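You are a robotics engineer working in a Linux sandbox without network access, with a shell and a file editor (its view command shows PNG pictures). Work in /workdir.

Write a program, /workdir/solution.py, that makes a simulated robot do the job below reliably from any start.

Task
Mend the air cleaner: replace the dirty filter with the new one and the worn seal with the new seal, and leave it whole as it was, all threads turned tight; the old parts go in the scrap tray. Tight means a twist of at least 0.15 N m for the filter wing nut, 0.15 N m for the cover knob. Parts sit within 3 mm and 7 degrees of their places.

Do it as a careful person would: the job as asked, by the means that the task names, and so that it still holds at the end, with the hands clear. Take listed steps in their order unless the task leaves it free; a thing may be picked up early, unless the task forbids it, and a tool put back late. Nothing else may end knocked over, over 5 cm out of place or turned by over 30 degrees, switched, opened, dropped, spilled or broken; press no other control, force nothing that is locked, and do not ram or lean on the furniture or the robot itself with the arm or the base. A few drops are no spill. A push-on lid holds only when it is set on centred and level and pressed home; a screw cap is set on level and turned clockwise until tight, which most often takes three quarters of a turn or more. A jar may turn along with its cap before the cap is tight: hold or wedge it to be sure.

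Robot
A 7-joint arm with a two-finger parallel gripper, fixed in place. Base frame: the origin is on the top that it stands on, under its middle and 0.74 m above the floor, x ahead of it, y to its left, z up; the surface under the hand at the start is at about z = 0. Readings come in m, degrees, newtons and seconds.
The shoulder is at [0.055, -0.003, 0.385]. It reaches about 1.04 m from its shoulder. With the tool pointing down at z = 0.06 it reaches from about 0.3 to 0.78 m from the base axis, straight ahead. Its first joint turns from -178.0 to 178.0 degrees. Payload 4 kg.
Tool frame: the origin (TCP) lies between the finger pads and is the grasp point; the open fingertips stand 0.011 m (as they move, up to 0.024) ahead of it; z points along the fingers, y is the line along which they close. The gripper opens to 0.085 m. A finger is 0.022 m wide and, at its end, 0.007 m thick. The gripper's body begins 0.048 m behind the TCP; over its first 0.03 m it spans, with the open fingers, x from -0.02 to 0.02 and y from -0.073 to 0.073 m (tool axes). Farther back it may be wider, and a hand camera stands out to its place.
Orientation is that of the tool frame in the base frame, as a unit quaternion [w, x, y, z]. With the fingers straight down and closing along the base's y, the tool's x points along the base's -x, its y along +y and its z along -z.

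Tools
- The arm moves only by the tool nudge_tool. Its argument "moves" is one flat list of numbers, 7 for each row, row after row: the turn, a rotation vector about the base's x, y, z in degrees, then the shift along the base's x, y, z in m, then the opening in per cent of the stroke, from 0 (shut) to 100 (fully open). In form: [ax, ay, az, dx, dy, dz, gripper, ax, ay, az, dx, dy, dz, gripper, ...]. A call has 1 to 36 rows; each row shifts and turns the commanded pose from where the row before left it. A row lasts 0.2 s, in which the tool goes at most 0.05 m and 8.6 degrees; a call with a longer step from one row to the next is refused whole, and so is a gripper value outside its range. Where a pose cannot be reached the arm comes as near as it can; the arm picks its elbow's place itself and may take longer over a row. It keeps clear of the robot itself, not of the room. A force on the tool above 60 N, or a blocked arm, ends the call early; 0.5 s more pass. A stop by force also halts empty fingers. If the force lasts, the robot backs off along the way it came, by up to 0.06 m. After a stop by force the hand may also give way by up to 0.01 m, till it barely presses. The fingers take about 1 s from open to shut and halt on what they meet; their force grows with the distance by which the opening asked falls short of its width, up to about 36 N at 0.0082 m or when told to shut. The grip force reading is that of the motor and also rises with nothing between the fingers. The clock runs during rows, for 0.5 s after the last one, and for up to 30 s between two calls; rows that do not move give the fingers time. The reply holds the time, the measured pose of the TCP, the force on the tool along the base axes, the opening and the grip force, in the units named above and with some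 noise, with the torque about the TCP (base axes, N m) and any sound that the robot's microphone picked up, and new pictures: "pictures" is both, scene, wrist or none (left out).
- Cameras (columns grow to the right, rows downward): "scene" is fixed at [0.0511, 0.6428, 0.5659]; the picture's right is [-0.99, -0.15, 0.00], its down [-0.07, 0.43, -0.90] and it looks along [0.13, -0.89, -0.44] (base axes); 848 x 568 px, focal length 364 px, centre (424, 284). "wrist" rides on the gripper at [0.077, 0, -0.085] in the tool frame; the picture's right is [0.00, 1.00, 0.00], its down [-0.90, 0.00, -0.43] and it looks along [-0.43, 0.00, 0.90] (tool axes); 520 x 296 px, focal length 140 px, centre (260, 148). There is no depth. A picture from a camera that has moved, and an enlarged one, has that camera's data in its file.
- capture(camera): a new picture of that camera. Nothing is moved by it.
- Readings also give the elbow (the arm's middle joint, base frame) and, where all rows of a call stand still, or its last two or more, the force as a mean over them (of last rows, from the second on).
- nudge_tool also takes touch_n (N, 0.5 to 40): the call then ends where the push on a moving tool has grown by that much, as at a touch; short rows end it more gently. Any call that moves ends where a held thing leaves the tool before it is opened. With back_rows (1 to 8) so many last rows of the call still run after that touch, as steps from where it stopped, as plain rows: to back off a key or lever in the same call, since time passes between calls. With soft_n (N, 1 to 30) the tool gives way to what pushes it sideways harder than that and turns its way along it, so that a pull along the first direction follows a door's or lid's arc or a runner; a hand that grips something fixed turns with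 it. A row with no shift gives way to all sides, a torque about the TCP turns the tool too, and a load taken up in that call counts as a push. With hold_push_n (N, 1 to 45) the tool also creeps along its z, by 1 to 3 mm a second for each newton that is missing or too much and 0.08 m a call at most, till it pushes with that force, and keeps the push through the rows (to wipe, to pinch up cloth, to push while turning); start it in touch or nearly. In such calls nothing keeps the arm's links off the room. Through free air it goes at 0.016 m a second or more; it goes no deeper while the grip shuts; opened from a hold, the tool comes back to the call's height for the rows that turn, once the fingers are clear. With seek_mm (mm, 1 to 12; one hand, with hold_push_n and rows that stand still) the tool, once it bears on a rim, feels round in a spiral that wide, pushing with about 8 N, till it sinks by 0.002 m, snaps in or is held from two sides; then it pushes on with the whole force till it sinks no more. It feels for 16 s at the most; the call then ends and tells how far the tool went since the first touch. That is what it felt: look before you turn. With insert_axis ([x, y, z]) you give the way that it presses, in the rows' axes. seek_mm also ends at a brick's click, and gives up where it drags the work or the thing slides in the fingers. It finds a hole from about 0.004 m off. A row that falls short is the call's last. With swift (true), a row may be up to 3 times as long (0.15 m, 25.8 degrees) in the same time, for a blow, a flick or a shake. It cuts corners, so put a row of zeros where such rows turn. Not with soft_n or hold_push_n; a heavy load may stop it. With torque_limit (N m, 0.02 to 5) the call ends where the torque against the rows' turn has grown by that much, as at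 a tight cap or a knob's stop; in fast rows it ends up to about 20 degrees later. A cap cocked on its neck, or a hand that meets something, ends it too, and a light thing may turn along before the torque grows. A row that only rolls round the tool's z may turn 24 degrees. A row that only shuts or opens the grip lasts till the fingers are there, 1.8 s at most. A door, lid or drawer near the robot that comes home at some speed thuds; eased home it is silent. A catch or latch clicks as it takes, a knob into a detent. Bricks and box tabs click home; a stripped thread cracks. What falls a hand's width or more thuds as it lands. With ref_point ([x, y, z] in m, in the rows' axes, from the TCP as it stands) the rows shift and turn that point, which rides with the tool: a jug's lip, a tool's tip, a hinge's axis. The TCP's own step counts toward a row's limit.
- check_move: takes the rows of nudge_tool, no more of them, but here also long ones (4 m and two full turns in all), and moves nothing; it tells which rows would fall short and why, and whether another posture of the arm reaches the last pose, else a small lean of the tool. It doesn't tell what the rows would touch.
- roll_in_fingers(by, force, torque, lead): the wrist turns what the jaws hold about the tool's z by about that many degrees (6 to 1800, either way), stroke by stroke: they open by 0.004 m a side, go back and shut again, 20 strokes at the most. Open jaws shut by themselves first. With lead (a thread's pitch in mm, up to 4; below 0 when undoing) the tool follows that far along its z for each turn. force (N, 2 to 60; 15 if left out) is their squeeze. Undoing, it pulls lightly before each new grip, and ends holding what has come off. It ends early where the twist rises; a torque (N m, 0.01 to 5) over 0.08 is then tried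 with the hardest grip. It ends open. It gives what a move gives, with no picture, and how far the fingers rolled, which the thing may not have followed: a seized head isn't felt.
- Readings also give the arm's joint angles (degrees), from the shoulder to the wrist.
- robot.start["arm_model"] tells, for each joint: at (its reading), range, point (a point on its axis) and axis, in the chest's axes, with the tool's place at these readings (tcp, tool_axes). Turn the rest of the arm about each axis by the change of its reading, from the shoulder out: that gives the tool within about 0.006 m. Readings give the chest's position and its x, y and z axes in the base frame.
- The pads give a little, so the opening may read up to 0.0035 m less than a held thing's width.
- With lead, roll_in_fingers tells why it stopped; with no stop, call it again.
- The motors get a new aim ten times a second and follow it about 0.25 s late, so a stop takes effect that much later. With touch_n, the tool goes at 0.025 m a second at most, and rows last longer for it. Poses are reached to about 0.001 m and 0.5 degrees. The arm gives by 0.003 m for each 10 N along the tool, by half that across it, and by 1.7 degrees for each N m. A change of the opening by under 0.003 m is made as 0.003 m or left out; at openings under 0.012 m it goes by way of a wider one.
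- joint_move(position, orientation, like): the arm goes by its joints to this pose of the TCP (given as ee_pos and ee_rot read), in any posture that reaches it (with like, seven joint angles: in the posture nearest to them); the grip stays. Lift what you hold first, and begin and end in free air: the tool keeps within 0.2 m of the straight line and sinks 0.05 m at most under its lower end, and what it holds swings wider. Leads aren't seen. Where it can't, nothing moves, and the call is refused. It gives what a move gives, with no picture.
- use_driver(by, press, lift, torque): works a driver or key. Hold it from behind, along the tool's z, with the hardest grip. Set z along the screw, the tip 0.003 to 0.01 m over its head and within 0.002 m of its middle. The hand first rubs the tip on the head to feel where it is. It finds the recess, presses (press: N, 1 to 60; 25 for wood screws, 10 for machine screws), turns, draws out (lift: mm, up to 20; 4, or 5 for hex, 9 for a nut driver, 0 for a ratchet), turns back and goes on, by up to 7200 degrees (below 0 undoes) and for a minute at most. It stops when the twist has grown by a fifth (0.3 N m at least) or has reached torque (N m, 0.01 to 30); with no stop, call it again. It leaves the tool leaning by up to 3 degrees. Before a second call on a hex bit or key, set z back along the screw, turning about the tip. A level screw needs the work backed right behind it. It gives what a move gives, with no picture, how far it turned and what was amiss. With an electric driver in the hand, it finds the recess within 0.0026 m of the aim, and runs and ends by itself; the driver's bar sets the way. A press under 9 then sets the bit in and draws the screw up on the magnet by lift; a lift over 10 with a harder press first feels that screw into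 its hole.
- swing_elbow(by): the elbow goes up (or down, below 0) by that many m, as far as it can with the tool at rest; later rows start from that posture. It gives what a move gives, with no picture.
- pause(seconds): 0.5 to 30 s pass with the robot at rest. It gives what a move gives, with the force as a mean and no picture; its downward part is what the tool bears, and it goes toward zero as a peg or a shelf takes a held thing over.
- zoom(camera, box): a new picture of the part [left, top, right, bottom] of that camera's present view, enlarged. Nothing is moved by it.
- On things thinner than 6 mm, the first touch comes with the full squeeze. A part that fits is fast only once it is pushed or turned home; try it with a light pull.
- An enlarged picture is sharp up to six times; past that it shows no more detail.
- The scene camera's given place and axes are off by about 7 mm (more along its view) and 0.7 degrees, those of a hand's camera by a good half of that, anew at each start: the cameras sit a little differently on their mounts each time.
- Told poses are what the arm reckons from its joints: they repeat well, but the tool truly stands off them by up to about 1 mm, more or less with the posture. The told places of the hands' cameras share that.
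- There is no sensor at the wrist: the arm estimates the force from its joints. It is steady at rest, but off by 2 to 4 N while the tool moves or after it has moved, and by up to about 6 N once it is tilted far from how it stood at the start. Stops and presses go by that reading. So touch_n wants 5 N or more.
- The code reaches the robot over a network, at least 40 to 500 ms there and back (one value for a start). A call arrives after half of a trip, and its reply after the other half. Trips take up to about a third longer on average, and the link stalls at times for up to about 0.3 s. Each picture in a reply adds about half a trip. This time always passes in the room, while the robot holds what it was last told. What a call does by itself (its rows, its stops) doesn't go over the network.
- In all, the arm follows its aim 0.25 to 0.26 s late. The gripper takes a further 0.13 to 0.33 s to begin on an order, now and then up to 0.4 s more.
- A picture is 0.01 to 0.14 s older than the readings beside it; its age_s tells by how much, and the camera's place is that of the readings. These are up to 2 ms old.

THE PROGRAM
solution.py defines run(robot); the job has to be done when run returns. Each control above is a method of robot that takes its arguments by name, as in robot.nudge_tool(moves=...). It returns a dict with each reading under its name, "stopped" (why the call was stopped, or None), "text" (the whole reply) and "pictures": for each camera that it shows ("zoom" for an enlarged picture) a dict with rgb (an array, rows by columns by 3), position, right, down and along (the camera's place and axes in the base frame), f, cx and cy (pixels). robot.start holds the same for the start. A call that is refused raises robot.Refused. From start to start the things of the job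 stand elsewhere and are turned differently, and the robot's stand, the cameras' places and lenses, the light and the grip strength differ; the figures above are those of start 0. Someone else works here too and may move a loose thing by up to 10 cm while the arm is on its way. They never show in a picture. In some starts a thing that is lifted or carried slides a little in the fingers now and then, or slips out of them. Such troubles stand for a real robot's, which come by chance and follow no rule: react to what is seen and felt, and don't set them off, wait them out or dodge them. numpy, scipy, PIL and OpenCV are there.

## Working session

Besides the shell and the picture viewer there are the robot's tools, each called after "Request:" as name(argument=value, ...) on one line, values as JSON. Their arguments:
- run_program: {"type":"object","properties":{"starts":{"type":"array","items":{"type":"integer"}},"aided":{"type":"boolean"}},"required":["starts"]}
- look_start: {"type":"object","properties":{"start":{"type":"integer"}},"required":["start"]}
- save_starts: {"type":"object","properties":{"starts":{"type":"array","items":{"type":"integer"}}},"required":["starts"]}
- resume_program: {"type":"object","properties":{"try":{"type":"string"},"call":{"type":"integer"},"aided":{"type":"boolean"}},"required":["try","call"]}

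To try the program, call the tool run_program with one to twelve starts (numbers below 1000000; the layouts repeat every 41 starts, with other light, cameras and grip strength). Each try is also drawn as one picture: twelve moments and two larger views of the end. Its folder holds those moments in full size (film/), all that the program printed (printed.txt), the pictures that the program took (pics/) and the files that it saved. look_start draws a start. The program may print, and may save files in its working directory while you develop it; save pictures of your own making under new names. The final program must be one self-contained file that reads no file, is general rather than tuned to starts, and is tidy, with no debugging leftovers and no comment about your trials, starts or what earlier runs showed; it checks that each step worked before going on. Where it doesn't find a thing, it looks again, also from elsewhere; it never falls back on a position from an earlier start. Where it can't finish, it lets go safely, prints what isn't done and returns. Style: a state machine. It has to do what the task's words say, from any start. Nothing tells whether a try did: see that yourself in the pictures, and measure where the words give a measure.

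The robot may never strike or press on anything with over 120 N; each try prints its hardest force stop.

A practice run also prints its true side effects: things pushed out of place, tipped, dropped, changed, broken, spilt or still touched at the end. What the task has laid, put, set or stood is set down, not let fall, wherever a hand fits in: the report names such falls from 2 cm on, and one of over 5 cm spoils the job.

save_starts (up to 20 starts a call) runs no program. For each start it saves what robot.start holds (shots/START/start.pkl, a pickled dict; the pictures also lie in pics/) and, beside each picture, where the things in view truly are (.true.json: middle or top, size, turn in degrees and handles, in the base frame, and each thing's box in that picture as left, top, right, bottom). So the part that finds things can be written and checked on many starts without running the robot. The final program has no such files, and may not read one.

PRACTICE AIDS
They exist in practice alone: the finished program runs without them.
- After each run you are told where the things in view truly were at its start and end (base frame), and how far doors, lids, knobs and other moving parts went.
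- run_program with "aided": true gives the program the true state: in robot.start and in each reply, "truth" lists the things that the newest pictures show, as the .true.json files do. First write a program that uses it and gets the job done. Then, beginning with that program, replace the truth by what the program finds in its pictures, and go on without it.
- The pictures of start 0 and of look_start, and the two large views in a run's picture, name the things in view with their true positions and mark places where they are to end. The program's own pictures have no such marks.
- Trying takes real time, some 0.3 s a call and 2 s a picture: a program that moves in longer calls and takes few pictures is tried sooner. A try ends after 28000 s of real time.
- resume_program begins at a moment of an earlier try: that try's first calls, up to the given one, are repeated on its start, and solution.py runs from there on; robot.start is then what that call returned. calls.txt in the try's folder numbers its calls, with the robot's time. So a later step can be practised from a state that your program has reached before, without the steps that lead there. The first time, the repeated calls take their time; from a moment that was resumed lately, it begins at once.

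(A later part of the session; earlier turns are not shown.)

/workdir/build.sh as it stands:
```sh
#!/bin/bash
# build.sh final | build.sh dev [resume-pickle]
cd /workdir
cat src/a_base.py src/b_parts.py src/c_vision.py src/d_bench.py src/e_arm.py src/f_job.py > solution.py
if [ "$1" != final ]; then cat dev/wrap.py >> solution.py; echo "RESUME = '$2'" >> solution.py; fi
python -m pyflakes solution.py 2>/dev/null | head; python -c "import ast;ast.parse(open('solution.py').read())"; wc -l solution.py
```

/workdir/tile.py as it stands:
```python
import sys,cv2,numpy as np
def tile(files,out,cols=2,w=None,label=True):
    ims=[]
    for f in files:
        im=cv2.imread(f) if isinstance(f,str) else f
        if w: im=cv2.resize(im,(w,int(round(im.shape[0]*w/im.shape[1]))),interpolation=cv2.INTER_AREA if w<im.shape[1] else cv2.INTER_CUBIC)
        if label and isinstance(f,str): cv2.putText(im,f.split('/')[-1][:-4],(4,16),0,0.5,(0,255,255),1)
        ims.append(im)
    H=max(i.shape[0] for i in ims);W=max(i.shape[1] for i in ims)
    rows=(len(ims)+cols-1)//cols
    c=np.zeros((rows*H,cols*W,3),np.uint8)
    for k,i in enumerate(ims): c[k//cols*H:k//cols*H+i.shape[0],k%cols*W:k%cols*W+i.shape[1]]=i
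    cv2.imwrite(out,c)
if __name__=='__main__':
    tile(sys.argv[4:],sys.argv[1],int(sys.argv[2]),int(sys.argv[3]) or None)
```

Request:
run_program(starts=[406,408,248,250,414,415,416,417,418,400,398,386], aided=true)

```text
start 406: the program ran to its end; ended at 1338 s after 718 calls; force stops 0; side effects: none; picture: runs/084_start406/film.png
truly, at the start (base frame, m): air cleaner base middle [0.402, -0.27, 0.069], turned 3.0 degrees; new seal middle [0.666, -0.476, 0.005], turned -13.0 degrees; new filter middle [0.707, -0.354, 0.024], turned -78.0 degrees; air cleaner cover middle [0.402, -0.27, 0.079], turned 3.0 degrees; cover knob middle [0.402, -0.27, 0.139], turned 3.0 degrees; scrap tray top [0.29, -0.05, 0.004], turned -45.0 degrees
truly, at the end (base frame, m): air cleaner base middle [0.402, -0.269, 0.069], turned -3.0 degrees; air cleaner cover middle [0.402, -0.269, 0.079], turned 0.0 degrees; cover knob middle [0.402, -0.269, 0.139], turned 101.0 degrees; dirty filter middle [0.321, -0.08, 0.028], turned 9.0 degrees; worn seal middle [0.269, -0.029, 0.009], turned 6.0 degrees; scrap tray top [0.29, -0.049, 0.004], turned -45.0 degrees; scrap tray middle [0.29, -0.049, 0.015], turned -45.0 degrees
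t709 #346 pick_up new filter - the fingers are stopped on their way round t
The air cleaner is mended.
nut: wound 2209 base 0 more 24 sat 0.81 left at 0.44
knob: wound 2193 base 0 more 25 sat 0.81 left at 0.29

start 408: the program ran to its end; ended at 1346 s after 700 calls; force stops 0; side effects: none; picture: runs/084_start408/film.png
truly, at the start (base frame, m): air cleaner base middle [0.513, -0.196, 0.069], turned -85.0 degrees; new seal middle [0.646, -0.291, 0.005], turned 168.0 degrees; new filter middle [0.42, -0.423, 0.024], turned -81.0 degrees; air cleaner cover middle [0.513, -0.196, 0.079], turned -85.0 degrees; cover knob middle [0.513, -0.196, 0.139], turned -85.0 degrees; scrap tray top [0.325, -0.014, 0.004], turned -45.0 degrees; air cleaner leaflet middle [0.722, -0.012, 0.133], turned -31.0 degrees; scrap tray middle [0.325, -0.014, 0.015], turned -45.0 degrees
truly, at the end (base frame, m): air cleaner base middle [0.513, -0.195, 0.069], turned -89.0 degrees; air cleaner cover middle [0.513, -0.196, 0.079], turned -86.0 degrees; cover knob middle [0.513, -0.195, 0.139], turned 36.0 degrees; dirty filter middle [0.372, -0.033, 0.028], turned -53.0 degrees; worn seal middle [0.307, 0.006, 0.009], turned -158.0 degrees; scrap tray top [0.325, -0.014, 0.004], turned -45.0 degrees; scrap tray middle [0.325, -0.014, 0.015], turned -45.0 degrees; air cleaner leaflet middle [0.722, -0.012, 0.133], turned -31.0 degrees
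The air cleaner is mended.
nut: wound 2172 base 0 more 32 sat 0.68 left at 0.23
knob: wound 2193 base 0 more 16 sat 0.46 left at 0.59

start 248: the program ran to its end; ended at 1167 s after 665 calls; force stops 0; side effects: none; picture: runs/084_start248/film.png
truly, at the start (base frame, m): air cleaner base middle [0.502, -0.225, 0.069], turned -67.0 degrees; new seal middle [0.677, -0.317, 0.005], turned -108.0 degrees; new filter middle [0.561, -0.43, 0.024], turned -93.0 degrees; air cleaner cover middle [0.502, -0.225, 0.079], turned -67.0 degrees; cover knob middle [0.502, -0.225, 0.139], turned -67.0 degrees; scrap tray top [0.361, -0.049, 0.004], turned -45.0 degrees
truly, at the end (base frame, m): air cleaner base middle [0.502, -0.226, 0.069], turned -73.0 degrees; air cleaner cover middle [0.501, -0.226, 0.079], turned -67.0 degrees; cover knob middle [0.502, -0.226, 0.139], turned 47.0 degrees; dirty filter middle [0.406, -0.069, 0.028], turned -52.0 degrees; worn seal middle [0.343, -0.031, 0.009], turned -92.0 degrees; scrap tray top [0.361, -0.049, 0.004], turned -45.0 degrees; scrap tray middle [0.361, -0.049, 0.015], turned -45.0 degrees; air cleaner leaflet middle [0.773, -0.054, 0.133], turned -33.0 degrees
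The air cleaner is mended.
nut: wound 2211 base 1 more 28 sat 0.91 left at 0.43
knob: wound 2184 base 0 more 9 sat 0.29 left at 0.46

start 250: the program ran to its end; ended at 1282 s after 690 calls; force stops 0; side effects: none; picture: runs/084_start250/film.png
truly, at the start (base frame, m): air cleaner base middle [0.444, -0.382, 0.069], turned -59.0 degrees; new seal middle [0.772, -0.266, 0.005], turned -94.0 degrees; new filter middle [0.681, -0.307, 0.024], turned -34.0 degrees; air cleaner cover middle [0.444, -0.382, 0.079], turned -59.0 degrees; cover knob middle [0.444, -0.382, 0.139], turned -59.0 degrees; scrap tray top [0.396, -0.085, 0.004], turned -45.0 degrees
truly, at the end (base frame, m): air cleaner base middle [0.444, -0.38, 0.069], turned -63.0 degrees; air cleaner cover middle [0.444, -0.38, 0.079], turned -58.0 degrees; cover knob middle [0.444, -0.38, 0.139], turned 71.0 degrees; dirty filter middle [0.428, -0.116, 0.028], turned -47.0 degrees; worn seal middle [0.377, -0.066, 0.009], turned -56.0 degrees; scrap tray top [0.396, -0.085, 0.004], turned -45.0 degrees; scrap tray middle [0.396, -0.085, 0.015], turned -45.0 degrees
The air cleaner is mended.
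nut: wound 2184 base 0 more 25 sat 0.91 left at 0.49
knob: wound 2185 base 0 more 24 sat 0.70 left at 0.44

start 414: the program ran to its end; ended at 1439 s after 697 calls; force stops 0; side effects: none; picture: runs/084_start414/film.png
truly, at the start (base frame, m): air cleaner base middle [0.444, -0.382, 0.069], turned -59.0 degrees; new seal middle [0.772, -0.266, 0.005], turned -94.0 degrees; new filter middle [0.681, -0.307, 0.024], turned -34.0 degrees; air cleaner cover middle [0.444, -0.382, 0.079], turned -59.0 degrees; cover knob middle [0.444, -0.382, 0.139], turned -59.0 degrees; scrap tray top [0.396, -0.085, 0.004], turned -45.0 degrees
truly, at the end (base frame, m): air cleaner base middle [0.443, -0.382, 0.069], turned -64.0 degrees; air cleaner cover middle [0.442, -0.382, 0.079], turned -60.0 degrees; cover knob middle [0.443, -0.382, 0.139], turned 86.0 degrees; dirty filter middle [0.428, -0.116, 0.028], turned -47.0 degrees; worn seal middle [0.378, -0.066, 0.009], turned -56.0 degrees; scrap tray top [0.396, -0.085, 0.004], turned -45.0 degrees; scrap tray middle [0.396, -0.085, 0.015], turned -45.0 degrees
The air cleaner is mended.
nut: wound 2216 base 0 more 24 sat 0.95 left at 0.50
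knob: wound 2193 base 0 more 5 sat 0.15 left at 0.49

start 415: the program ran to its end; ended at 1130 s after 664 calls; force stops 0; side effects: none; picture: runs/084_start415/film.png
truly, at the start (base frame, m): air cleaner base middle [0.544, -0.29, 0.069], turned -39.0 degrees; new seal middle [0.444, -0.429, 0.005], turned -160.0 degrees; new filter middle [0.585, -0.565, 0.024], turned 162.0 degrees; air cleaner cover middle [0.544, -0.29, 0.079], turned -39.0 degrees; cover knob middle [0.544, -0.29, 0.139], turned -39.0 degrees; scrap tray top [0.361, -0.12, 0.004], turned -45.0 degrees; scrap tray middle [0.361, -0.12, 0.015], turned -45.0 degrees
truly, at the end (base frame, m): air cleaner base middle [0.544, -0.289, 0.069], turned -43.0 degrees; air cleaner cover middle [0.544, -0.289, 0.079], turned -34.0 degrees; cover knob middle [0.544, -0.289, 0.139], turned 7.0 degrees; dirty filter middle [0.377, -0.166, 0.028], turned -21.0 degrees; worn seal middle [0.342, -0.102, 0.009], turned -104.0 degrees; scrap tray top [0.361, -0.12, 0.004], turned -45.0 degrees; air cleaner leaflet middle [0.718, -0.111, 0.133], turned -65.0 degrees; scrap tray middle [0.361, -0.12, 0.015], turned -45.0 degrees
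t906 #505 pick_up knob - the fingers missed the knob
The air cleaner is mended.
nut: wound 2203 base 0 more 23 sat 0.82 left at 0.44
knob: wound 2192 base 0 more 8 sat 0.28 left at 0.42

start 416: the program ran to its end; ended at 1420 s after 672 calls; force stops 0; side effects: none; picture: runs/084_start416/film.png
truly, at the start (base frame, m): air cleaner base middle [0.464, -0.322, 0.069], turned -28.0 degrees; new seal middle [0.86, -0.451, 0.005], turned -123.0 degrees; new filter middle [0.639, -0.482, 0.024], turned -158.0 degrees; air cleaner cover middle [0.464, -0.322, 0.079], turned -28.0 degrees; cover knob middle [0.464, -0.322, 0.139], turned -28.0 degrees; scrap tray top [0.325, -0.085, 0.004], turned -45.0 degrees; air cleaner leaflet middle [0.595, -0.065, 0.133], turned -42.0 degrees; scrap tray middle [0.325, -0.085, 0.015], turned -45.0 degrees
truly, at the end (base frame, m): air cleaner base middle [0.464, -0.321, 0.069], turned -32.0 degrees; air cleaner cover middle [0.464, -0.321, 0.079], turned -29.0 degrees; cover knob middle [0.464, -0.321, 0.139], turned 70.0 degrees; dirty filter middle [0.345, -0.13, 0.028], turned 2.0 degrees; worn seal middle [0.305, -0.066, 0.009], turned -34.0 degrees; scrap tray top [0.325, -0.085, 0.004], turned -45.0 degrees; air cleaner leaflet middle [0.595, -0.065, 0.133], turned -42.0 degrees; scrap tray middle [0.325, -0.085, 0.015], turned -45.0 degrees
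The air cleaner is mended.
nut: wound 2229 base 1 more 23 sat 0.85 left at 0.44
knob: wound 2188 base 0 more 28 sat 0.47 left at 0.37

start 417: the program ran to its end; ended at 1329 s after 686 calls; force stops 0; side effects: none; picture: runs/084_start417/film.png
truly, at the start (base frame, m): air cleaner base middle [0.382, -0.326, 0.069], turned 30.0 degrees; new seal middle [0.744, -0.432, 0.005], turned -164.0 degrees; new filter middle [0.664, -0.375, 0.024], turned -146.0 degrees; air cleaner cover middle [0.382, -0.326, 0.079], turned 30.0 degrees; cover knob middle [0.382, -0.326, 0.139], turned 30.0 degrees; scrap tray top [0.396, -0.085, 0.004], turned -45.0 degrees
truly, at the end (base frame, m): air cleaner base middle [0.383, -0.326, 0.069], turned 26.0 degrees; air cleaner cover middle [0.383, -0.327, 0.079], turned 23.0 degrees; cover knob middle [0.383, -0.326, 0.139], turned 156.0 degrees; dirty filter middle [0.428, -0.116, 0.028], turned 43.0 degrees; worn seal middle [0.377, -0.066, 0.009], turned 34.0 degrees; scrap tray top [0.396, -0.085, 0.004], turned -45.0 degrees; scrap tray middle [0.396, -0.085, 0.015], turned -45.0 degrees
The air cleaner is mended.
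nut: wound 2219 base 1 more 20 sat 0.73 left at 0.45
knob: wound 2185 base 0 more 28 sat 0.51 left at 0.35

start 418: the program ran to its end; ended at 1249 s after 694 calls; force stops 0; side effects: none; picture: runs/084_start418/film.png
truly, at the start (base frame, m): air cleaner base middle [0.238, 0.59, 0.069], turned -81.0 degrees; new seal middle [0.287, 0.262, 0.005], turned -171.0 degrees; new filter middle [0.101, 0.433, 0.024], turned -140.0 degrees; air cleaner cover middle [0.238, 0.59, 0.079], turned -81.0 degrees; cover knob middle [0.238, 0.59, 0.139], turned -81.0 degrees; scrap tray top [0.516, 0.629, 0.004], turned -135.0 degrees; air cleaner leaflet middle [0.484, 0.207, 0.133], turned -134.0 degrees; scrap tray middle [0.516, 0.629, 0.015], turned -135.0 degrees
truly, at the end (base frame, m): air cleaner base middle [0.238, 0.589, 0.069], turned -86.0 degrees; air cleaner cover middle [0.238, 0.589, 0.079], turned -77.0 degrees; cover knob middle [0.238, 0.589, 0.139], turned 57.0 degrees; dirty filter middle [0.473, 0.61, 0.028], turned -98.0 degrees; worn seal middle [0.534, 0.646, 0.009], turned -120.0 degrees; scrap tray top [0.516, 0.629, 0.004], turned -135.0 degrees; scrap tray middle [0.516, 0.629, 0.015], turned -135.0 degrees
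t931 #494 pick_up cover - the fingers have lost their hold
The air cleaner is mended.
nut: wound 2208 base 0 more 30 sat 0.85 left at 0.41
knob: wound 2178 base 0 more 16 sat 0.44 left at 0.33

start 400: the program ran to its end; ended at 1425 s after 652 calls; force stops 0; side effects: none; picture: runs/084_start400/film.png
truly, at the start (base frame, m): air cleaner base middle [0.109, 0.602, 0.069], turned -178.0 degrees; new seal middle [0.167, 0.252, 0.005], turned 44.0 degrees; new filter middle [0.301, 0.367, 0.024], turned -130.0 degrees; air cleaner cover middle [0.109, 0.602, 0.079], turned -178.0 degrees; cover knob middle [0.109, 0.602, 0.139], turned -178.0 degrees; scrap tray top [0.22, 0.81, 0.004], turned -90.0 degrees
truly, at the end (base frame, m): air cleaner base middle [0.108, 0.601, 0.069], turned 176.0 degrees; air cleaner cover middle [0.108, 0.602, 0.079], turned -178.0 degrees; cover knob middle [0.108, 0.601, 0.139], turned -61.0 degrees; dirty filter middle [0.219, 0.767, 0.028], turned 175.0 degrees; scrap tray middle [0.22, 0.81, 0.015], turned -90.0 degrees
The air cleaner is mended.
nut: wound 2219 base 1 more 25 sat 0.88 left at 0.50
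knob: wound 2195 base 0 more 9 sat 0.24 left at 0.47

start 398: the program ran to its end; ended at 1335 s after 657 calls; force stops 0; side effects: none; picture: runs/084_start398/film.png
truly, at the start (base frame, m): air cleaner base middle [0.661, 0.048, 0.069], turned 158.0 degrees; new seal middle [0.518, -0.124, 0.005], turned -124.0 degrees; new filter middle [0.402, -0.193, 0.024], turned 46.0 degrees; air cleaner cover middle [0.661, 0.048, 0.079], turned 158.0 degrees; cover knob middle [0.661, 0.048, 0.139], turned 158.0 degrees; scrap tray top [0.86, -0.17, 0.004], turned 180.0 degrees
truly, at the end (base frame, m): air cleaner base middle [0.658, 0.048, 0.069], turned 153.0 degrees; air cleaner cover middle [0.659, 0.049, 0.079], turned 156.0 degrees; cover knob middle [0.658, 0.048, 0.139], turned -110.0 degrees; dirty filter middle [0.815, -0.152, 0.028], turned 142.0 degrees; worn seal middle [0.889, -0.172, 0.009], turned 156.0 degrees; scrap tray top [0.86, -0.17, 0.004], turned -180.0 degrees
The air cleaner is mended.
nut: wound 2222 base 0 more 28 sat 0.95 left at 0.49
knob: wound 2196 base 0 more 9 sat 0.19 left at 0.68

start 386: the program ran to its end; ended at 1289 s after 753 calls; force stops 0; side effects: none; picture: runs/084_start386/film.png
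truly, at the start (base frame, m): air cleaner base middle [0.169, -0.408, 0.069], turned -100.0 degrees; new seal middle [0.025, -0.493, 0.005], turned -121.0 degrees; new filter middle [0.213, -0.709, 0.024], turned -43.0 degrees; air cleaner cover middle [0.169, -0.408, 0.079], turned -100.0 degrees; cover knob middle [0.169, -0.408, 0.139], turned -100.0 degrees; scrap tray top [0.22, -0.19, 0.004], turned -90.0 degrees; air cleaner leaflet middle [0.442, -0.483, 0.133], turned -86.0 degrees; scrap tray middle [0.22, -0.19, 0.015], turned -90.0 degrees
truly, at the end (base frame, m): air cleaner base middle [0.168, -0.408, 0.069], turned -104.0 degrees; air cleaner cover middle [0.168, -0.407, 0.079], turned -93.0 degrees; cover knob middle [0.168, -0.408, 0.139], turned -8.0 degrees; dirty filter middle [0.238, -0.234, 0.028], turned -63.0 degrees; worn seal middle [0.22, -0.163, 0.009], turned -112.0 degrees; scrap tray top [0.22, -0.19, 0.004], turned -90.0 degrees; scrap tray middle [0.22, -0.19, 0.015], turned -90.0 degrees; air cleaner leaflet middle [0.442, -0.483, 0.133], turned -86.0 degrees
t653 #345 fit new filter - the fingers have lost their hold
t956 #520 pick_up cover - the cover is not where it was
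The air cleaner is mended.
nut: wound 2212 base 0 more 22 sat 0.77 left at 0.47
knob: wound 2189 base 0 more 12 sat 0.49 left at 0.54
```

```bash
cd /workdir; awk '/STATE tighten wing/{p=1} /AUDIT/{if(p)print; p=0} p' runs/084_start408/log.txt | grep -B9 -A4 "twist True" | cut -c1-150; grep AUDIT runs/084_start408/log.txt | sed 's/np.float64//g' | cut -c1-700; echo; grep -h "M twist" runs/084_*/log.txt | awk '{print $5}' | sort | uniq -c; ./build.sh final; md5sum solution.py; rm -rf dev/src_v11; cp -r src dev/src_v11; cp solution.py dev/final_v11.py; awk 'length>120' solution.py | wc -l
```

```text
 966.1 #453   . nudge 13  [512.6 -195.0 114.1] yaw 66.7 lean -0.1 F [-0.6, -0.4, -0.2] T 0.12 w 49.7 ff 0 j3567 -23 27 40 67  
 967.9 #454   . nudge 1  [512.5 -194.9 114.2] yaw 66.7 lean -0.1 F [-1.7, 0.4, -0.3] T -0.06 w 18.7 ff 38 j3567 -23 27 40 67  
 976.5 #455   . nudge 26 {'torque_limit': 0.28} [512.3 -195.5 113.7] yaw -103.9 lean -0.1 F [0.7, -0.7, 0.7] T 0.0 w 18.7 ff 39 j3567 20 -23 39 -60 st
 977.9 #456   . nudge 3  [512.2 -195.5 113.7] yaw -109.6 lean -0.1 F [1.1, -0.7, 0.5] T 0.05 w 18.7 ff 38 j3567 21 -25 40 -64  
 979.1 #457   . nudge 2  [512.2 -195.5 113.7] yaw -112.4 lean 0.0 F [1.7, 0.0, 1.0] T 0.16 w 18.7 ff 39 j3567 22 -26 40 -66  
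 980.3 #458   . nudge 2  [512.2 -195.5 113.7] yaw -115.5 lean -0.1 F [0.7, -0.6, 1.2] T 0.23 w 18.7 ff 39 j3567 23 -27 40 -69  
 981.5 #459   . nudge 2  [512.2 -195.5 113.6] yaw -118.2 lean -0.0 F [0.7, -0.1, 0.7] T 0.27 w 18.7 ff 39 j3567 24 -27 40 -71  
 982.7 #460   . nudge 2  [512.2 -195.5 113.6] yaw -121.3 lean -0.1 F [0.0, 0.6, 1.0] T 0.5 w 18.7 ff 39 j3567 24 -28 40 -73  
 983.9 #461   . nudge 2  [512.1 -195.5 113.6] yaw -124.1 lean -0.1 F [1.6, 0.1, 0.5] T 0.38 w 18.7 ff 39 j3567 25 -29 41 -75  
 983.9 #461  M twist True zero 0.03 wound 1980
 985.5 #462   . nudge 1  [512.1 -195.5 113.6] yaw -124.7 lean -0.1 F [1.8, 0.1, 0.6] T 0.15 w 49.7 ff 0 j3567 25 -29 41 -76  
 987.2 #463   . nudge 1  [512.1 -195.5 113.6] yaw -124.7 lean -0.1 F [1.9, 0.1, 0.5] T 0.12 w 18.7 ff 39 j3567 25 -29 41 -76  
 988.8 #465   . nudge 2  [512.2 -195.4 113.6] yaw -127.2 lean -0.1 F [1.3, 0.5, 0.5] T 0.17 w 18.7 ff 39 j3567 26 -30 41 -78  
 990.5 #467   . nudge 2  [512.1 -195.5 113.6] yaw -130.2 lean -0.0 F [1.0, 0.3, 0.4] T -0.02 w 18.7 ff 39 j3567 27 -31 41 -80  
1025.9 #512 AUDIT [(0, 0, (0.14)), (0, 0, (-0.05)), (0, 0, (0.17)), (0, 0, (0.0)), (0, 0, (-0.03)), (0, 0, (-0.02)), (0, 0, (0.04)), (0, 0, (0.19)), (2, 0, (0.2)), (4, 0, (0.24)), (7, 0, (0.28)), (8, 0, (0.32)), (10, 0, (0.46)), (10, 0, (0.27)), (11, 1, (0.44)), (14, 1, (0.57)), (16, 1, (0.55)), (18, 1, (0.39)), (21, 1, (0.75)), (24, 1, (0.77)), (26, 1, (0.8)), (29, 1, (0.83)), (31, 2, (0.66)), (32, 4, (0.71))]
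1334.2 #692 AUDIT [(1, 0, (0.76)), (4, 0, (0.74)), (6, 0, (0.61)), (9, 0, (0.81)), (11, 0, (0.76)), (11, 0, (0.66)), (11, 0, (0.34)), (12, 0, (0.25)), (12, 0, (0.47)), (12, 0, (0.35)), (12, 0, (0.31)), (12, 0, (0.23)), (12, 0, (0.36)), (12, 0, (0.77)), (13, 0, (0.34)), (13, 0, (0.68)), (13, 0, (0.67)), (13, 0, (0.7)), (14, 0, (0.41)), (14, 0, (0.45)), (14, 0, (0.5)), (14, 0, (0.34)), (14, 0, (0.44)), (14, 0, (0.34)), (14, 0, (0.52)), (15, 0, (0.49)), (15, 0, (0.34)), (15, 0, (0.36)), (15, 0, (0.56)), (16, 0, (0.36))]

     16 False
     24 True
2081 solution.py
3354f97a02eadfbd02a6d36db77538be  solution.py
0
```

```bash
cd /workdir && md5sum solution.py dev/final_v11.py && wc -l solution.py && ./build.sh final && md5sum solution.py && python -c "import ast;ast.parse(open('solution.py').read());print('ok')"
```

```text
3354f97a02eadfbd02a6d36db77538be  solution.py
3354f97a02eadfbd02a6d36db77538be  dev/final_v11.py
2081 solution.py
2081 solution.py
3354f97a02eadfbd02a6d36db77538be  solution.py
ok
```

Request:
run_program(starts=[419,420,421,422,423,424,425,426,427,428,429,430], aided=false)

```text
start 419: the program ran to its end; ended at 1307 s after 593 calls; force stops 0; side effects: none; picture: runs/085_start419/film.png
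truly, at the start (base frame, m): air cleaner base middle [0.459, 0.238, 0.069], turned -87.0 degrees; new seal middle [0.643, 0.224, 0.005], turned 54.0 degrees; new filter middle [0.791, 0.313, 0.024], turned -162.0 degrees; air cleaner cover middle [0.459, 0.238, 0.079], turned -87.0 degrees; cover knob middle [0.459, 0.238, 0.139], turned -87.0 degrees; scrap tray top [0.19, 0.22, 0.004], turned 0.0 degrees
truly, at the end (base frame, m): air cleaner base middle [0.458, 0.238, 0.069], turned -88.0 degrees; air cleaner cover middle [0.459, 0.238, 0.079], turned -90.0 degrees; cover knob middle [0.458, 0.238, 0.139], turned 24.0 degrees; dirty filter middle [0.237, 0.239, 0.028], turned -64.0 degrees; worn seal middle [0.165, 0.219, 0.009], turned -99.0 degrees; scrap tray top [0.19, 0.22, 0.004], turned 0.0 degrees; air cleaner leaflet middle [0.418, 0.505, 0.133], turned -19.0 degrees; scrap tray middle [0.19, 0.22, 0.015], turned 0.0 degrees
The air cleaner is mended.

start 420: the program ran to its end; ended at 1401 s after 686 calls; force stops 0; side effects: none; picture: runs/085_start420/film.png
truly, at the start (base frame, m): air cleaner base middle [0.562, -0.238, 0.069], turned -8.0 degrees; new seal middle [0.65, -0.402, 0.005], turned 178.0 degrees; new filter middle [0.603, -0.53, 0.024], turned 92.0 degrees; air cleaner cover middle [0.562, -0.238, 0.079], turned -8.0 degrees; cover knob middle [0.562, -0.238, 0.139], turned -8.0 degrees; scrap tray top [0.325, -0.085, 0.004], turned -45.0 degrees; scrap tray middle [0.325, -0.085, 0.015], turned -45.0 degrees
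truly, at the end (base frame, m): air cleaner base middle [0.561, -0.24, 0.069], turned -8.0 degrees; air cleaner cover middle [0.562, -0.24, 0.079], turned -8.0 degrees; cover knob middle [0.561, -0.24, 0.139], turned 107.0 degrees; dirty filter middle [0.37, -0.102, 0.028], turned -16.0 degrees; worn seal middle [0.288, -0.084, 0.009], turned 72.0 degrees; scrap tray top [0.325, -0.085, 0.004], turned -45.0 degrees; air cleaner leaflet middle [0.69, -0.014, 0.133], turned -42.0 degrees; scrap tray middle [0.325, -0.085, 0.015], turned -45.0 degrees
The air cleaner is mended.

start 421: the program ran to its end; ended at 1296 s after 621 calls; force stops 0; side effects: none; picture: runs/085_start421/film.png
truly, at the start (base frame, m): air cleaner base middle [0.595, -0.208, 0.069], turned -41.0 degrees; new seal middle [0.799, -0.355, 0.005], turned -29.0 degrees; new filter middle [0.483, -0.373, 0.024], turned 40.0 degrees; air cleaner cover middle [0.595, -0.208, 0.079], turned -41.0 degrees; cover knob middle [0.595, -0.208, 0.139], turned -41.0 degrees; scrap tray top [0.396, -0.085, 0.004], turned -45.0 degrees; scrap tray middle [0.396, -0.085, 0.015], turned -45.0 degrees; air cleaner leaflet middle [0.764, -0.056, 0.133], turned -57.0 degrees
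truly, at the end (base frame, m): air cleaner base middle [0.595, -0.208, 0.069], turned -41.0 degrees; air cleaner cover middle [0.595, -0.208, 0.079], turned -42.0 degrees; cover knob middle [0.595, -0.208, 0.139], turned 114.0 degrees; dirty filter middle [0.364, -0.052, 0.028], turned -30.0 degrees; worn seal middle [0.432, -0.12, 0.009], turned -83.0 degrees; scrap tray top [0.396, -0.085, 0.004], turned -45.0 degrees; air cleaner leaflet middle [0.764, -0.056, 0.133], turned -57.0 degrees; scrap tray middle [0.396, -0.085, 0.015], turned -45.0 degrees
The air cleaner is mended.

start 422: the program ran to its end; ended at 1302 s after 615 calls; force stops 0; side effects: none; picture: runs/085_start422/film.png
truly, at the start (base frame, m): air cleaner base middle [0.517, -0.158, 0.069], turned -13.0 degrees; new seal middle [0.805, -0.316, 0.005], turned 143.0 degrees; new filter middle [0.678, -0.287, 0.024], turned -162.0 degrees; air cleaner cover middle [0.517, -0.158, 0.079], turned -13.0 degrees; cover knob middle [0.517, -0.158, 0.139], turned -13.0 degrees; scrap tray top [0.325, -0.014, 0.004], turned -45.0 degrees; air cleaner leaflet middle [0.733, 0.058, 0.133], turned -51.0 degrees; scrap tray middle [0.325, -0.014, 0.015], turned -45.0 degrees
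truly, at the end (base frame, m): air cleaner base middle [0.517, -0.158, 0.069], turned -13.0 degrees; air cleaner cover middle [0.519, -0.158, 0.079], turned -13.0 degrees; cover knob middle [0.517, -0.158, 0.139], turned 116.0 degrees; dirty filter middle [0.37, -0.034, 0.028], turned 15.0 degrees; worn seal middle [0.306, 0.003, 0.009], turned -38.0 degrees; scrap tray top [0.325, -0.014, 0.004], turned -45.0 degrees; scrap tray middle [0.325, -0.014, 0.015], turned -45.0 degrees; air cleaner leaflet middle [0.733, 0.058, 0.133], turned -51.0 degrees
The air cleaner is mended.

start 423: the program ran to its end; ended at 1311 s after 572 calls; force stops 0; side effects: none; picture: runs/085_start423/film.png
truly, at the start (base frame, m): air cleaner base middle [0.481, -0.261, 0.069], turned -44.0 degrees; new seal middle [0.758, -0.559, 0.005], turned -173.0 degrees; new filter middle [0.663, -0.318, 0.024], turned 69.0 degrees; air cleaner cover middle [0.481, -0.261, 0.079], turned -44.0 degrees; cover knob middle [0.481, -0.261, 0.139], turned -44.0 degrees; scrap tray top [0.361, -0.049, 0.004], turned -45.0 degrees; scrap tray middle [0.361, -0.049, 0.015], turned -45.0 degrees; air cleaner leaflet middle [0.799, -0.093, 0.133], turned -29.0 degrees
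truly, at the end (base frame, m): air cleaner base middle [0.481, -0.261, 0.069], turned -44.0 degrees; air cleaner cover middle [0.482, -0.26, 0.079], turned -47.0 degrees; cover knob middle [0.481, -0.261, 0.139], turned 107.0 degrees; dirty filter middle [0.406, -0.066, 0.028], turned -23.0 degrees; worn seal middle [0.324, -0.011, 0.009], turned -60.0 degrees; scrap tray top [0.361, -0.049, 0.004], turned -45.0 degrees; scrap tray middle [0.361, -0.049, 0.015], turned -45.0 degrees
The air cleaner is mended.

start 424: the program ran to its end; ended at 1299 s after 574 calls; force stops 0; side effects: none; picture: runs/085_start424/film.png
truly, at the start (base frame, m): air cleaner base middle [0.208, 0.575, 0.069], turned -73.0 degrees; new seal middle [0.18, 0.264, 0.005], turned 163.0 degrees; new filter middle [0.321, 0.394, 0.024], turned -129.0 degrees; air cleaner cover middle [0.208, 0.575, 0.079], turned -73.0 degrees; cover knob middle [0.208, 0.575, 0.139], turned -73.0 degrees; air cleaner leaflet middle [0.571, 0.59, 0.133], turned -95.0 degrees
truly, at the end (base frame, m): air cleaner base middle [0.208, 0.575, 0.069], turned -73.0 degrees; air cleaner cover middle [0.208, 0.574, 0.079], turned -72.0 degrees; cover knob middle [0.208, 0.575, 0.139], turned 78.0 degrees; dirty filter middle [0.221, 0.766, 0.028], turned -70.0 degrees; scrap tray middle [0.22, 0.81, 0.015], turned -90.0 degrees
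The air cleaner is mended.

start 425: the program ran to its end; ended at 1211 s after 564 calls; force stops 0; side effects: none; picture: runs/085_start425/film.png
truly, at the start (base frame, m): air cleaner base middle [0.461, 0.2, 0.069], turned -7.0 degrees; new seal middle [0.737, 0.039, 0.005], turned 6.0 degrees; new filter middle [0.705, 0.166, 0.024], turned -125.0 degrees; air cleaner cover middle [0.461, 0.2, 0.079], turned -7.0 degrees; cover knob middle [0.461, 0.2, 0.139], turned -7.0 degrees; scrap tray top [0.19, 0.22, 0.004], turned 0.0 degrees; air cleaner leaflet middle [0.382, 0.487, 0.133], turned -18.0 degrees; scrap tray middle [0.19, 0.22, 0.015], turned 0.0 degrees
truly, at the end (base frame, m): air cleaner base middle [0.461, 0.2, 0.069], turned -7.0 degrees; air cleaner cover middle [0.461, 0.199, 0.079], turned -8.0 degrees; cover knob middle [0.461, 0.2, 0.139], turned -158.0 degrees; dirty filter middle [0.237, 0.24, 0.028], turned 20.0 degrees; worn seal middle [0.167, 0.22, 0.009], turned -29.0 degrees; scrap tray top [0.19, 0.22, 0.004], turned 0.0 degrees; scrap tray middle [0.19, 0.22, 0.015], turned 0.0 degrees; air cleaner leaflet middle [0.382, 0.487, 0.133], turned -18.0 degrees
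The air cleaner is mended.

start 426: the program ran to its end; ended at 1172 s after 608 calls; force stops 0; side effects: none; picture: runs/085_start426/film.png
truly, at the start (base frame, m): air cleaner base middle [0.461, 0.258, 0.069], turned 82.0 degrees; new seal middle [0.611, 0.116, 0.005], turned 134.0 degrees; new filter middle [0.638, 0.317, 0.024], turned -2.0 degrees; air cleaner cover middle [0.461, 0.258, 0.079], turned 82.0 degrees; cover knob middle [0.461, 0.258, 0.139], turned 82.0 degrees; scrap tray top [0.19, 0.22, 0.004], turned 0.0 degrees; air cleaner leaflet middle [0.502, 0.512, 0.133], turned 1.0 degrees; scrap tray middle [0.19, 0.22, 0.015], turned 0.0 degrees
truly, at the end (base frame, m): air cleaner base middle [0.461, 0.257, 0.069], turned 82.0 degrees; air cleaner cover middle [0.461, 0.258, 0.079], turned 82.0 degrees; cover knob middle [0.461, 0.257, 0.139], turned -148.0 degrees; dirty filter middle [0.237, 0.24, 0.028], turned 103.0 degrees; worn seal middle [0.165, 0.22, 0.009], turned 51.0 degrees; scrap tray top [0.19, 0.22, 0.004], turned 0.0 degrees; scrap tray middle [0.19, 0.22, 0.015], turned 0.0 degrees; air cleaner leaflet middle [0.502, 0.512, 0.133], turned 1.0 degrees
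The air cleaner is mended.

start 427: the program ran to its end; ended at 1082 s after 552 calls; force stops 0; side effects: none; picture: runs/085_start427/film.png
truly, at the start (base frame, m): air cleaner base middle [0.169, -0.408, 0.069], turned -100.0 degrees; new seal middle [0.025, -0.492, 0.005], turned -121.0 degrees; new filter middle [0.214, -0.709, 0.024], turned -42.0 degrees; air cleaner cover middle [0.169, -0.408, 0.079], turned -100.0 degrees; cover knob middle [0.169, -0.408, 0.139], turned -100.0 degrees; scrap tray top [0.22, -0.19, 0.004], turned -90.0 degrees; air cleaner leaflet middle [0.442, -0.483, 0.133], turned -86.0 degrees; scrap tray middle [0.22, -0.19, 0.015], turned -90.0 degrees
truly, at the end (base frame, m): air cleaner base middle [0.169, -0.408, 0.069], turned -101.0 degrees; air cleaner cover middle [0.168, -0.407, 0.079], turned -101.0 degrees; cover knob middle [0.169, -0.408, 0.139], turned 10.0 degrees; dirty filter middle [0.24, -0.232, 0.028], turned -107.0 degrees; worn seal middle [0.22, -0.162, 0.009], turned -116.0 degrees; scrap tray top [0.22, -0.19, 0.004], turned -90.0 degrees; scrap tray middle [0.22, -0.19, 0.015], turned -90.0 degrees; air cleaner leaflet middle [0.442, -0.483, 0.133], turned -86.0 degrees
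The air cleaner is mended.

start 428: the program ran to its end; ended at 1349 s after 622 calls; force stops 1, the hardest at 60 N; side effects: none; picture: runs/085_start428/film.png
truly, at the start (base frame, m): air cleaner base middle [0.567, -0.257, 0.069], turned -95.0 degrees; new seal middle [0.712, -0.591, 0.005], turned 127.0 degrees; new filter middle [0.826, -0.41, 0.024], turned 40.0 degrees; air cleaner cover middle [0.567, -0.257, 0.079], turned -95.0 degrees; cover knob middle [0.567, -0.257, 0.139], turned -95.0 degrees; scrap tray top [0.396, -0.085, 0.004], turned -45.0 degrees; scrap tray middle [0.396, -0.085, 0.015], turned -45.0 degrees; air cleaner leaflet middle [0.714, 0.018, 0.133], turned -61.0 degrees
truly, at the end (base frame, m): air cleaner base middle [0.568, -0.257, 0.069], turned -95.0 degrees; air cleaner cover middle [0.569, -0.257, 0.079], turned -97.0 degrees; cover knob middle [0.568, -0.257, 0.139], turned 11.0 degrees; dirty filter middle [0.427, -0.116, 0.028], turned -101.0 degrees; worn seal middle [0.378, -0.065, 0.009], turned -162.0 degrees; scrap tray top [0.396, -0.085, 0.004], turned -45.0 degrees; scrap tray middle [0.396, -0.085, 0.015], turned -45.0 degrees; air cleaner leaflet middle [0.714, 0.018, 0.133], turned -61.0 degrees
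The air cleaner is mended.

start 429: the program ran to its end; ended at 1335 s after 650 calls; force stops 0; side effects: none; picture: runs/085_start429/film.png
truly, at the start (base frame, m): air cleaner base middle [0.463, -0.324, 0.069], turned -93.0 degrees; new seal middle [0.448, -0.537, 0.005], turned 76.0 degrees; new filter middle [0.621, -0.421, 0.024], turned -177.0 degrees; air cleaner cover middle [0.463, -0.324, 0.079], turned -93.0 degrees; cover knob middle [0.463, -0.324, 0.139], turned -93.0 degrees; scrap tray top [0.29, -0.12, 0.004], turned -45.0 degrees; scrap tray middle [0.29, -0.12, 0.015], turned -45.0 degrees
truly, at the end (base frame, m): air cleaner base middle [0.462, -0.325, 0.069], turned -93.0 degrees; air cleaner cover middle [0.462, -0.324, 0.079], turned -93.0 degrees; cover knob middle [0.462, -0.325, 0.139], turned 51.0 degrees; dirty filter middle [0.337, -0.138, 0.028], turned -66.0 degrees; worn seal middle [0.255, -0.12, 0.009], turned -11.0 degrees; scrap tray top [0.29, -0.12, 0.004], turned -45.0 degrees; scrap tray middle [0.29, -0.12, 0.015], turned -45.0 degrees; air cleaner leaflet middle [0.642, -0.075, 0.133], turned -59.0 degrees
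The air cleaner is mended.

start 430: the program ran to its end; ended at 1144 s after 610 calls; force stops 0; side effects: none; picture: runs/085_start430/film.png
truly, at the start (base frame, m): air cleaner base middle [0.402, -0.295, 0.069], turned -92.0 degrees; new seal middle [0.774, -0.412, 0.005], turned 120.0 degrees; new filter middle [0.87, -0.32, 0.024], turned -113.0 degrees; air cleaner cover middle [0.402, -0.295, 0.079], turned -92.0 degrees; cover knob middle [0.402, -0.295, 0.139], turned -92.0 degrees; scrap tray top [0.325, -0.014, 0.004], turned -45.0 degrees; air cleaner leaflet middle [0.689, 0.096, 0.133], turned -55.0 degrees; scrap tray middle [0.325, -0.014, 0.015], turned -45.0 degrees
truly, at the end (base frame, m): air cleaner base middle [0.402, -0.295, 0.069], turned -92.0 degrees; air cleaner cover middle [0.402, -0.294, 0.079], turned -92.0 degrees; cover knob middle [0.402, -0.295, 0.139], turned 48.0 degrees; dirty filter middle [0.37, -0.03, 0.028], turned -42.0 degrees; worn seal middle [0.305, 0.007, 0.009], turned -95.0 degrees; scrap tray top [0.325, -0.014, 0.004], turned -45.0 degrees; scrap tray middle [0.325, -0.014, 0.015], turned -45.0 degrees
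The air cleaner is mended.
```

```bash
cd /workdir && python dev/inner.py view/a.jpg runs/085_start* && cat dev/inner.py | head -60; grep -n -i "stop\|force" runs/085_start428/calls.txt | head -20; head -5 runs/085_start428/calls.txt; cat runs/085_start428/printed.txt
```

```text
runs/085_start419 64 pictures
runs/085_start420 75 pictures
runs/085_start421 69 pictures
runs/085_start422 64 pictures
runs/085_start423 64 pictures
runs/085_start424 64 pictures
runs/085_start425 64 pictures
runs/085_start426 64 pictures
runs/085_start427 64 pictures
runs/085_start428 65 pictures
runs/085_start429 77 pictures
runs/085_start430 64 pictures
import sys, glob, cv2, json, numpy as np
sys.path.insert(0, '/workdir')
from tile import tile
out, runs = sys.argv[1], sys.argv[2:]
ims = []
for r in runs:
    fs = sorted(glob.glob(r + '/pics/*_zoom.png'), key=lambda f: int(f.split('/')[-1].split('_')[0]))
    green = nut = None
    for f in fs:
        im = cv2.imread(f).astype(float); h, w = im.shape[:2]
        c = im[h // 2 - h // 5:h // 2 + h // 5, w // 2 - h // 5:w // 2 + h // 5]
        b, g, rr = c[..., 0], c[..., 1], c[..., 2]
        if ((g > 1.3 * rr) & (g > 1.1 * b)).mean() > .2: green = f
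        orange = (rr > 1.5 * g) & (g > 1.35 * b); yellow = (rr < 1.45 * g) & (g > 1.35 * b) & (rr > g * .95)
        if orange.mean() > .3 and yellow.mean() > .02: nut = f
    for f in (green, nut, fs[-1]):
        im = cv2.imread(f); h, w = im.shape[:2]
        im = cv2.resize(im[:, (w - h) // 2:(w + h) // 2], (250, 250), interpolation=cv2.INTER_AREA)
        cv2.putText(im, r[-3:] + ' ' + f.split('/')[-1][:3], (3, 15), 0, .55, (0, 255, 255), 1, cv2.LINE_AA); ims.append(im)
    print(r, len(glob.glob(r + '/pics/*.png')), 'pictures')
tile(ims, out, 6)
1 0.9 s nudge_tool
2 2.9 s nudge_tool
3 8.3 s nudge_tool
4 9.7 s nudge_tool
5 10.0 s capture
The air cleaner is mended.
```

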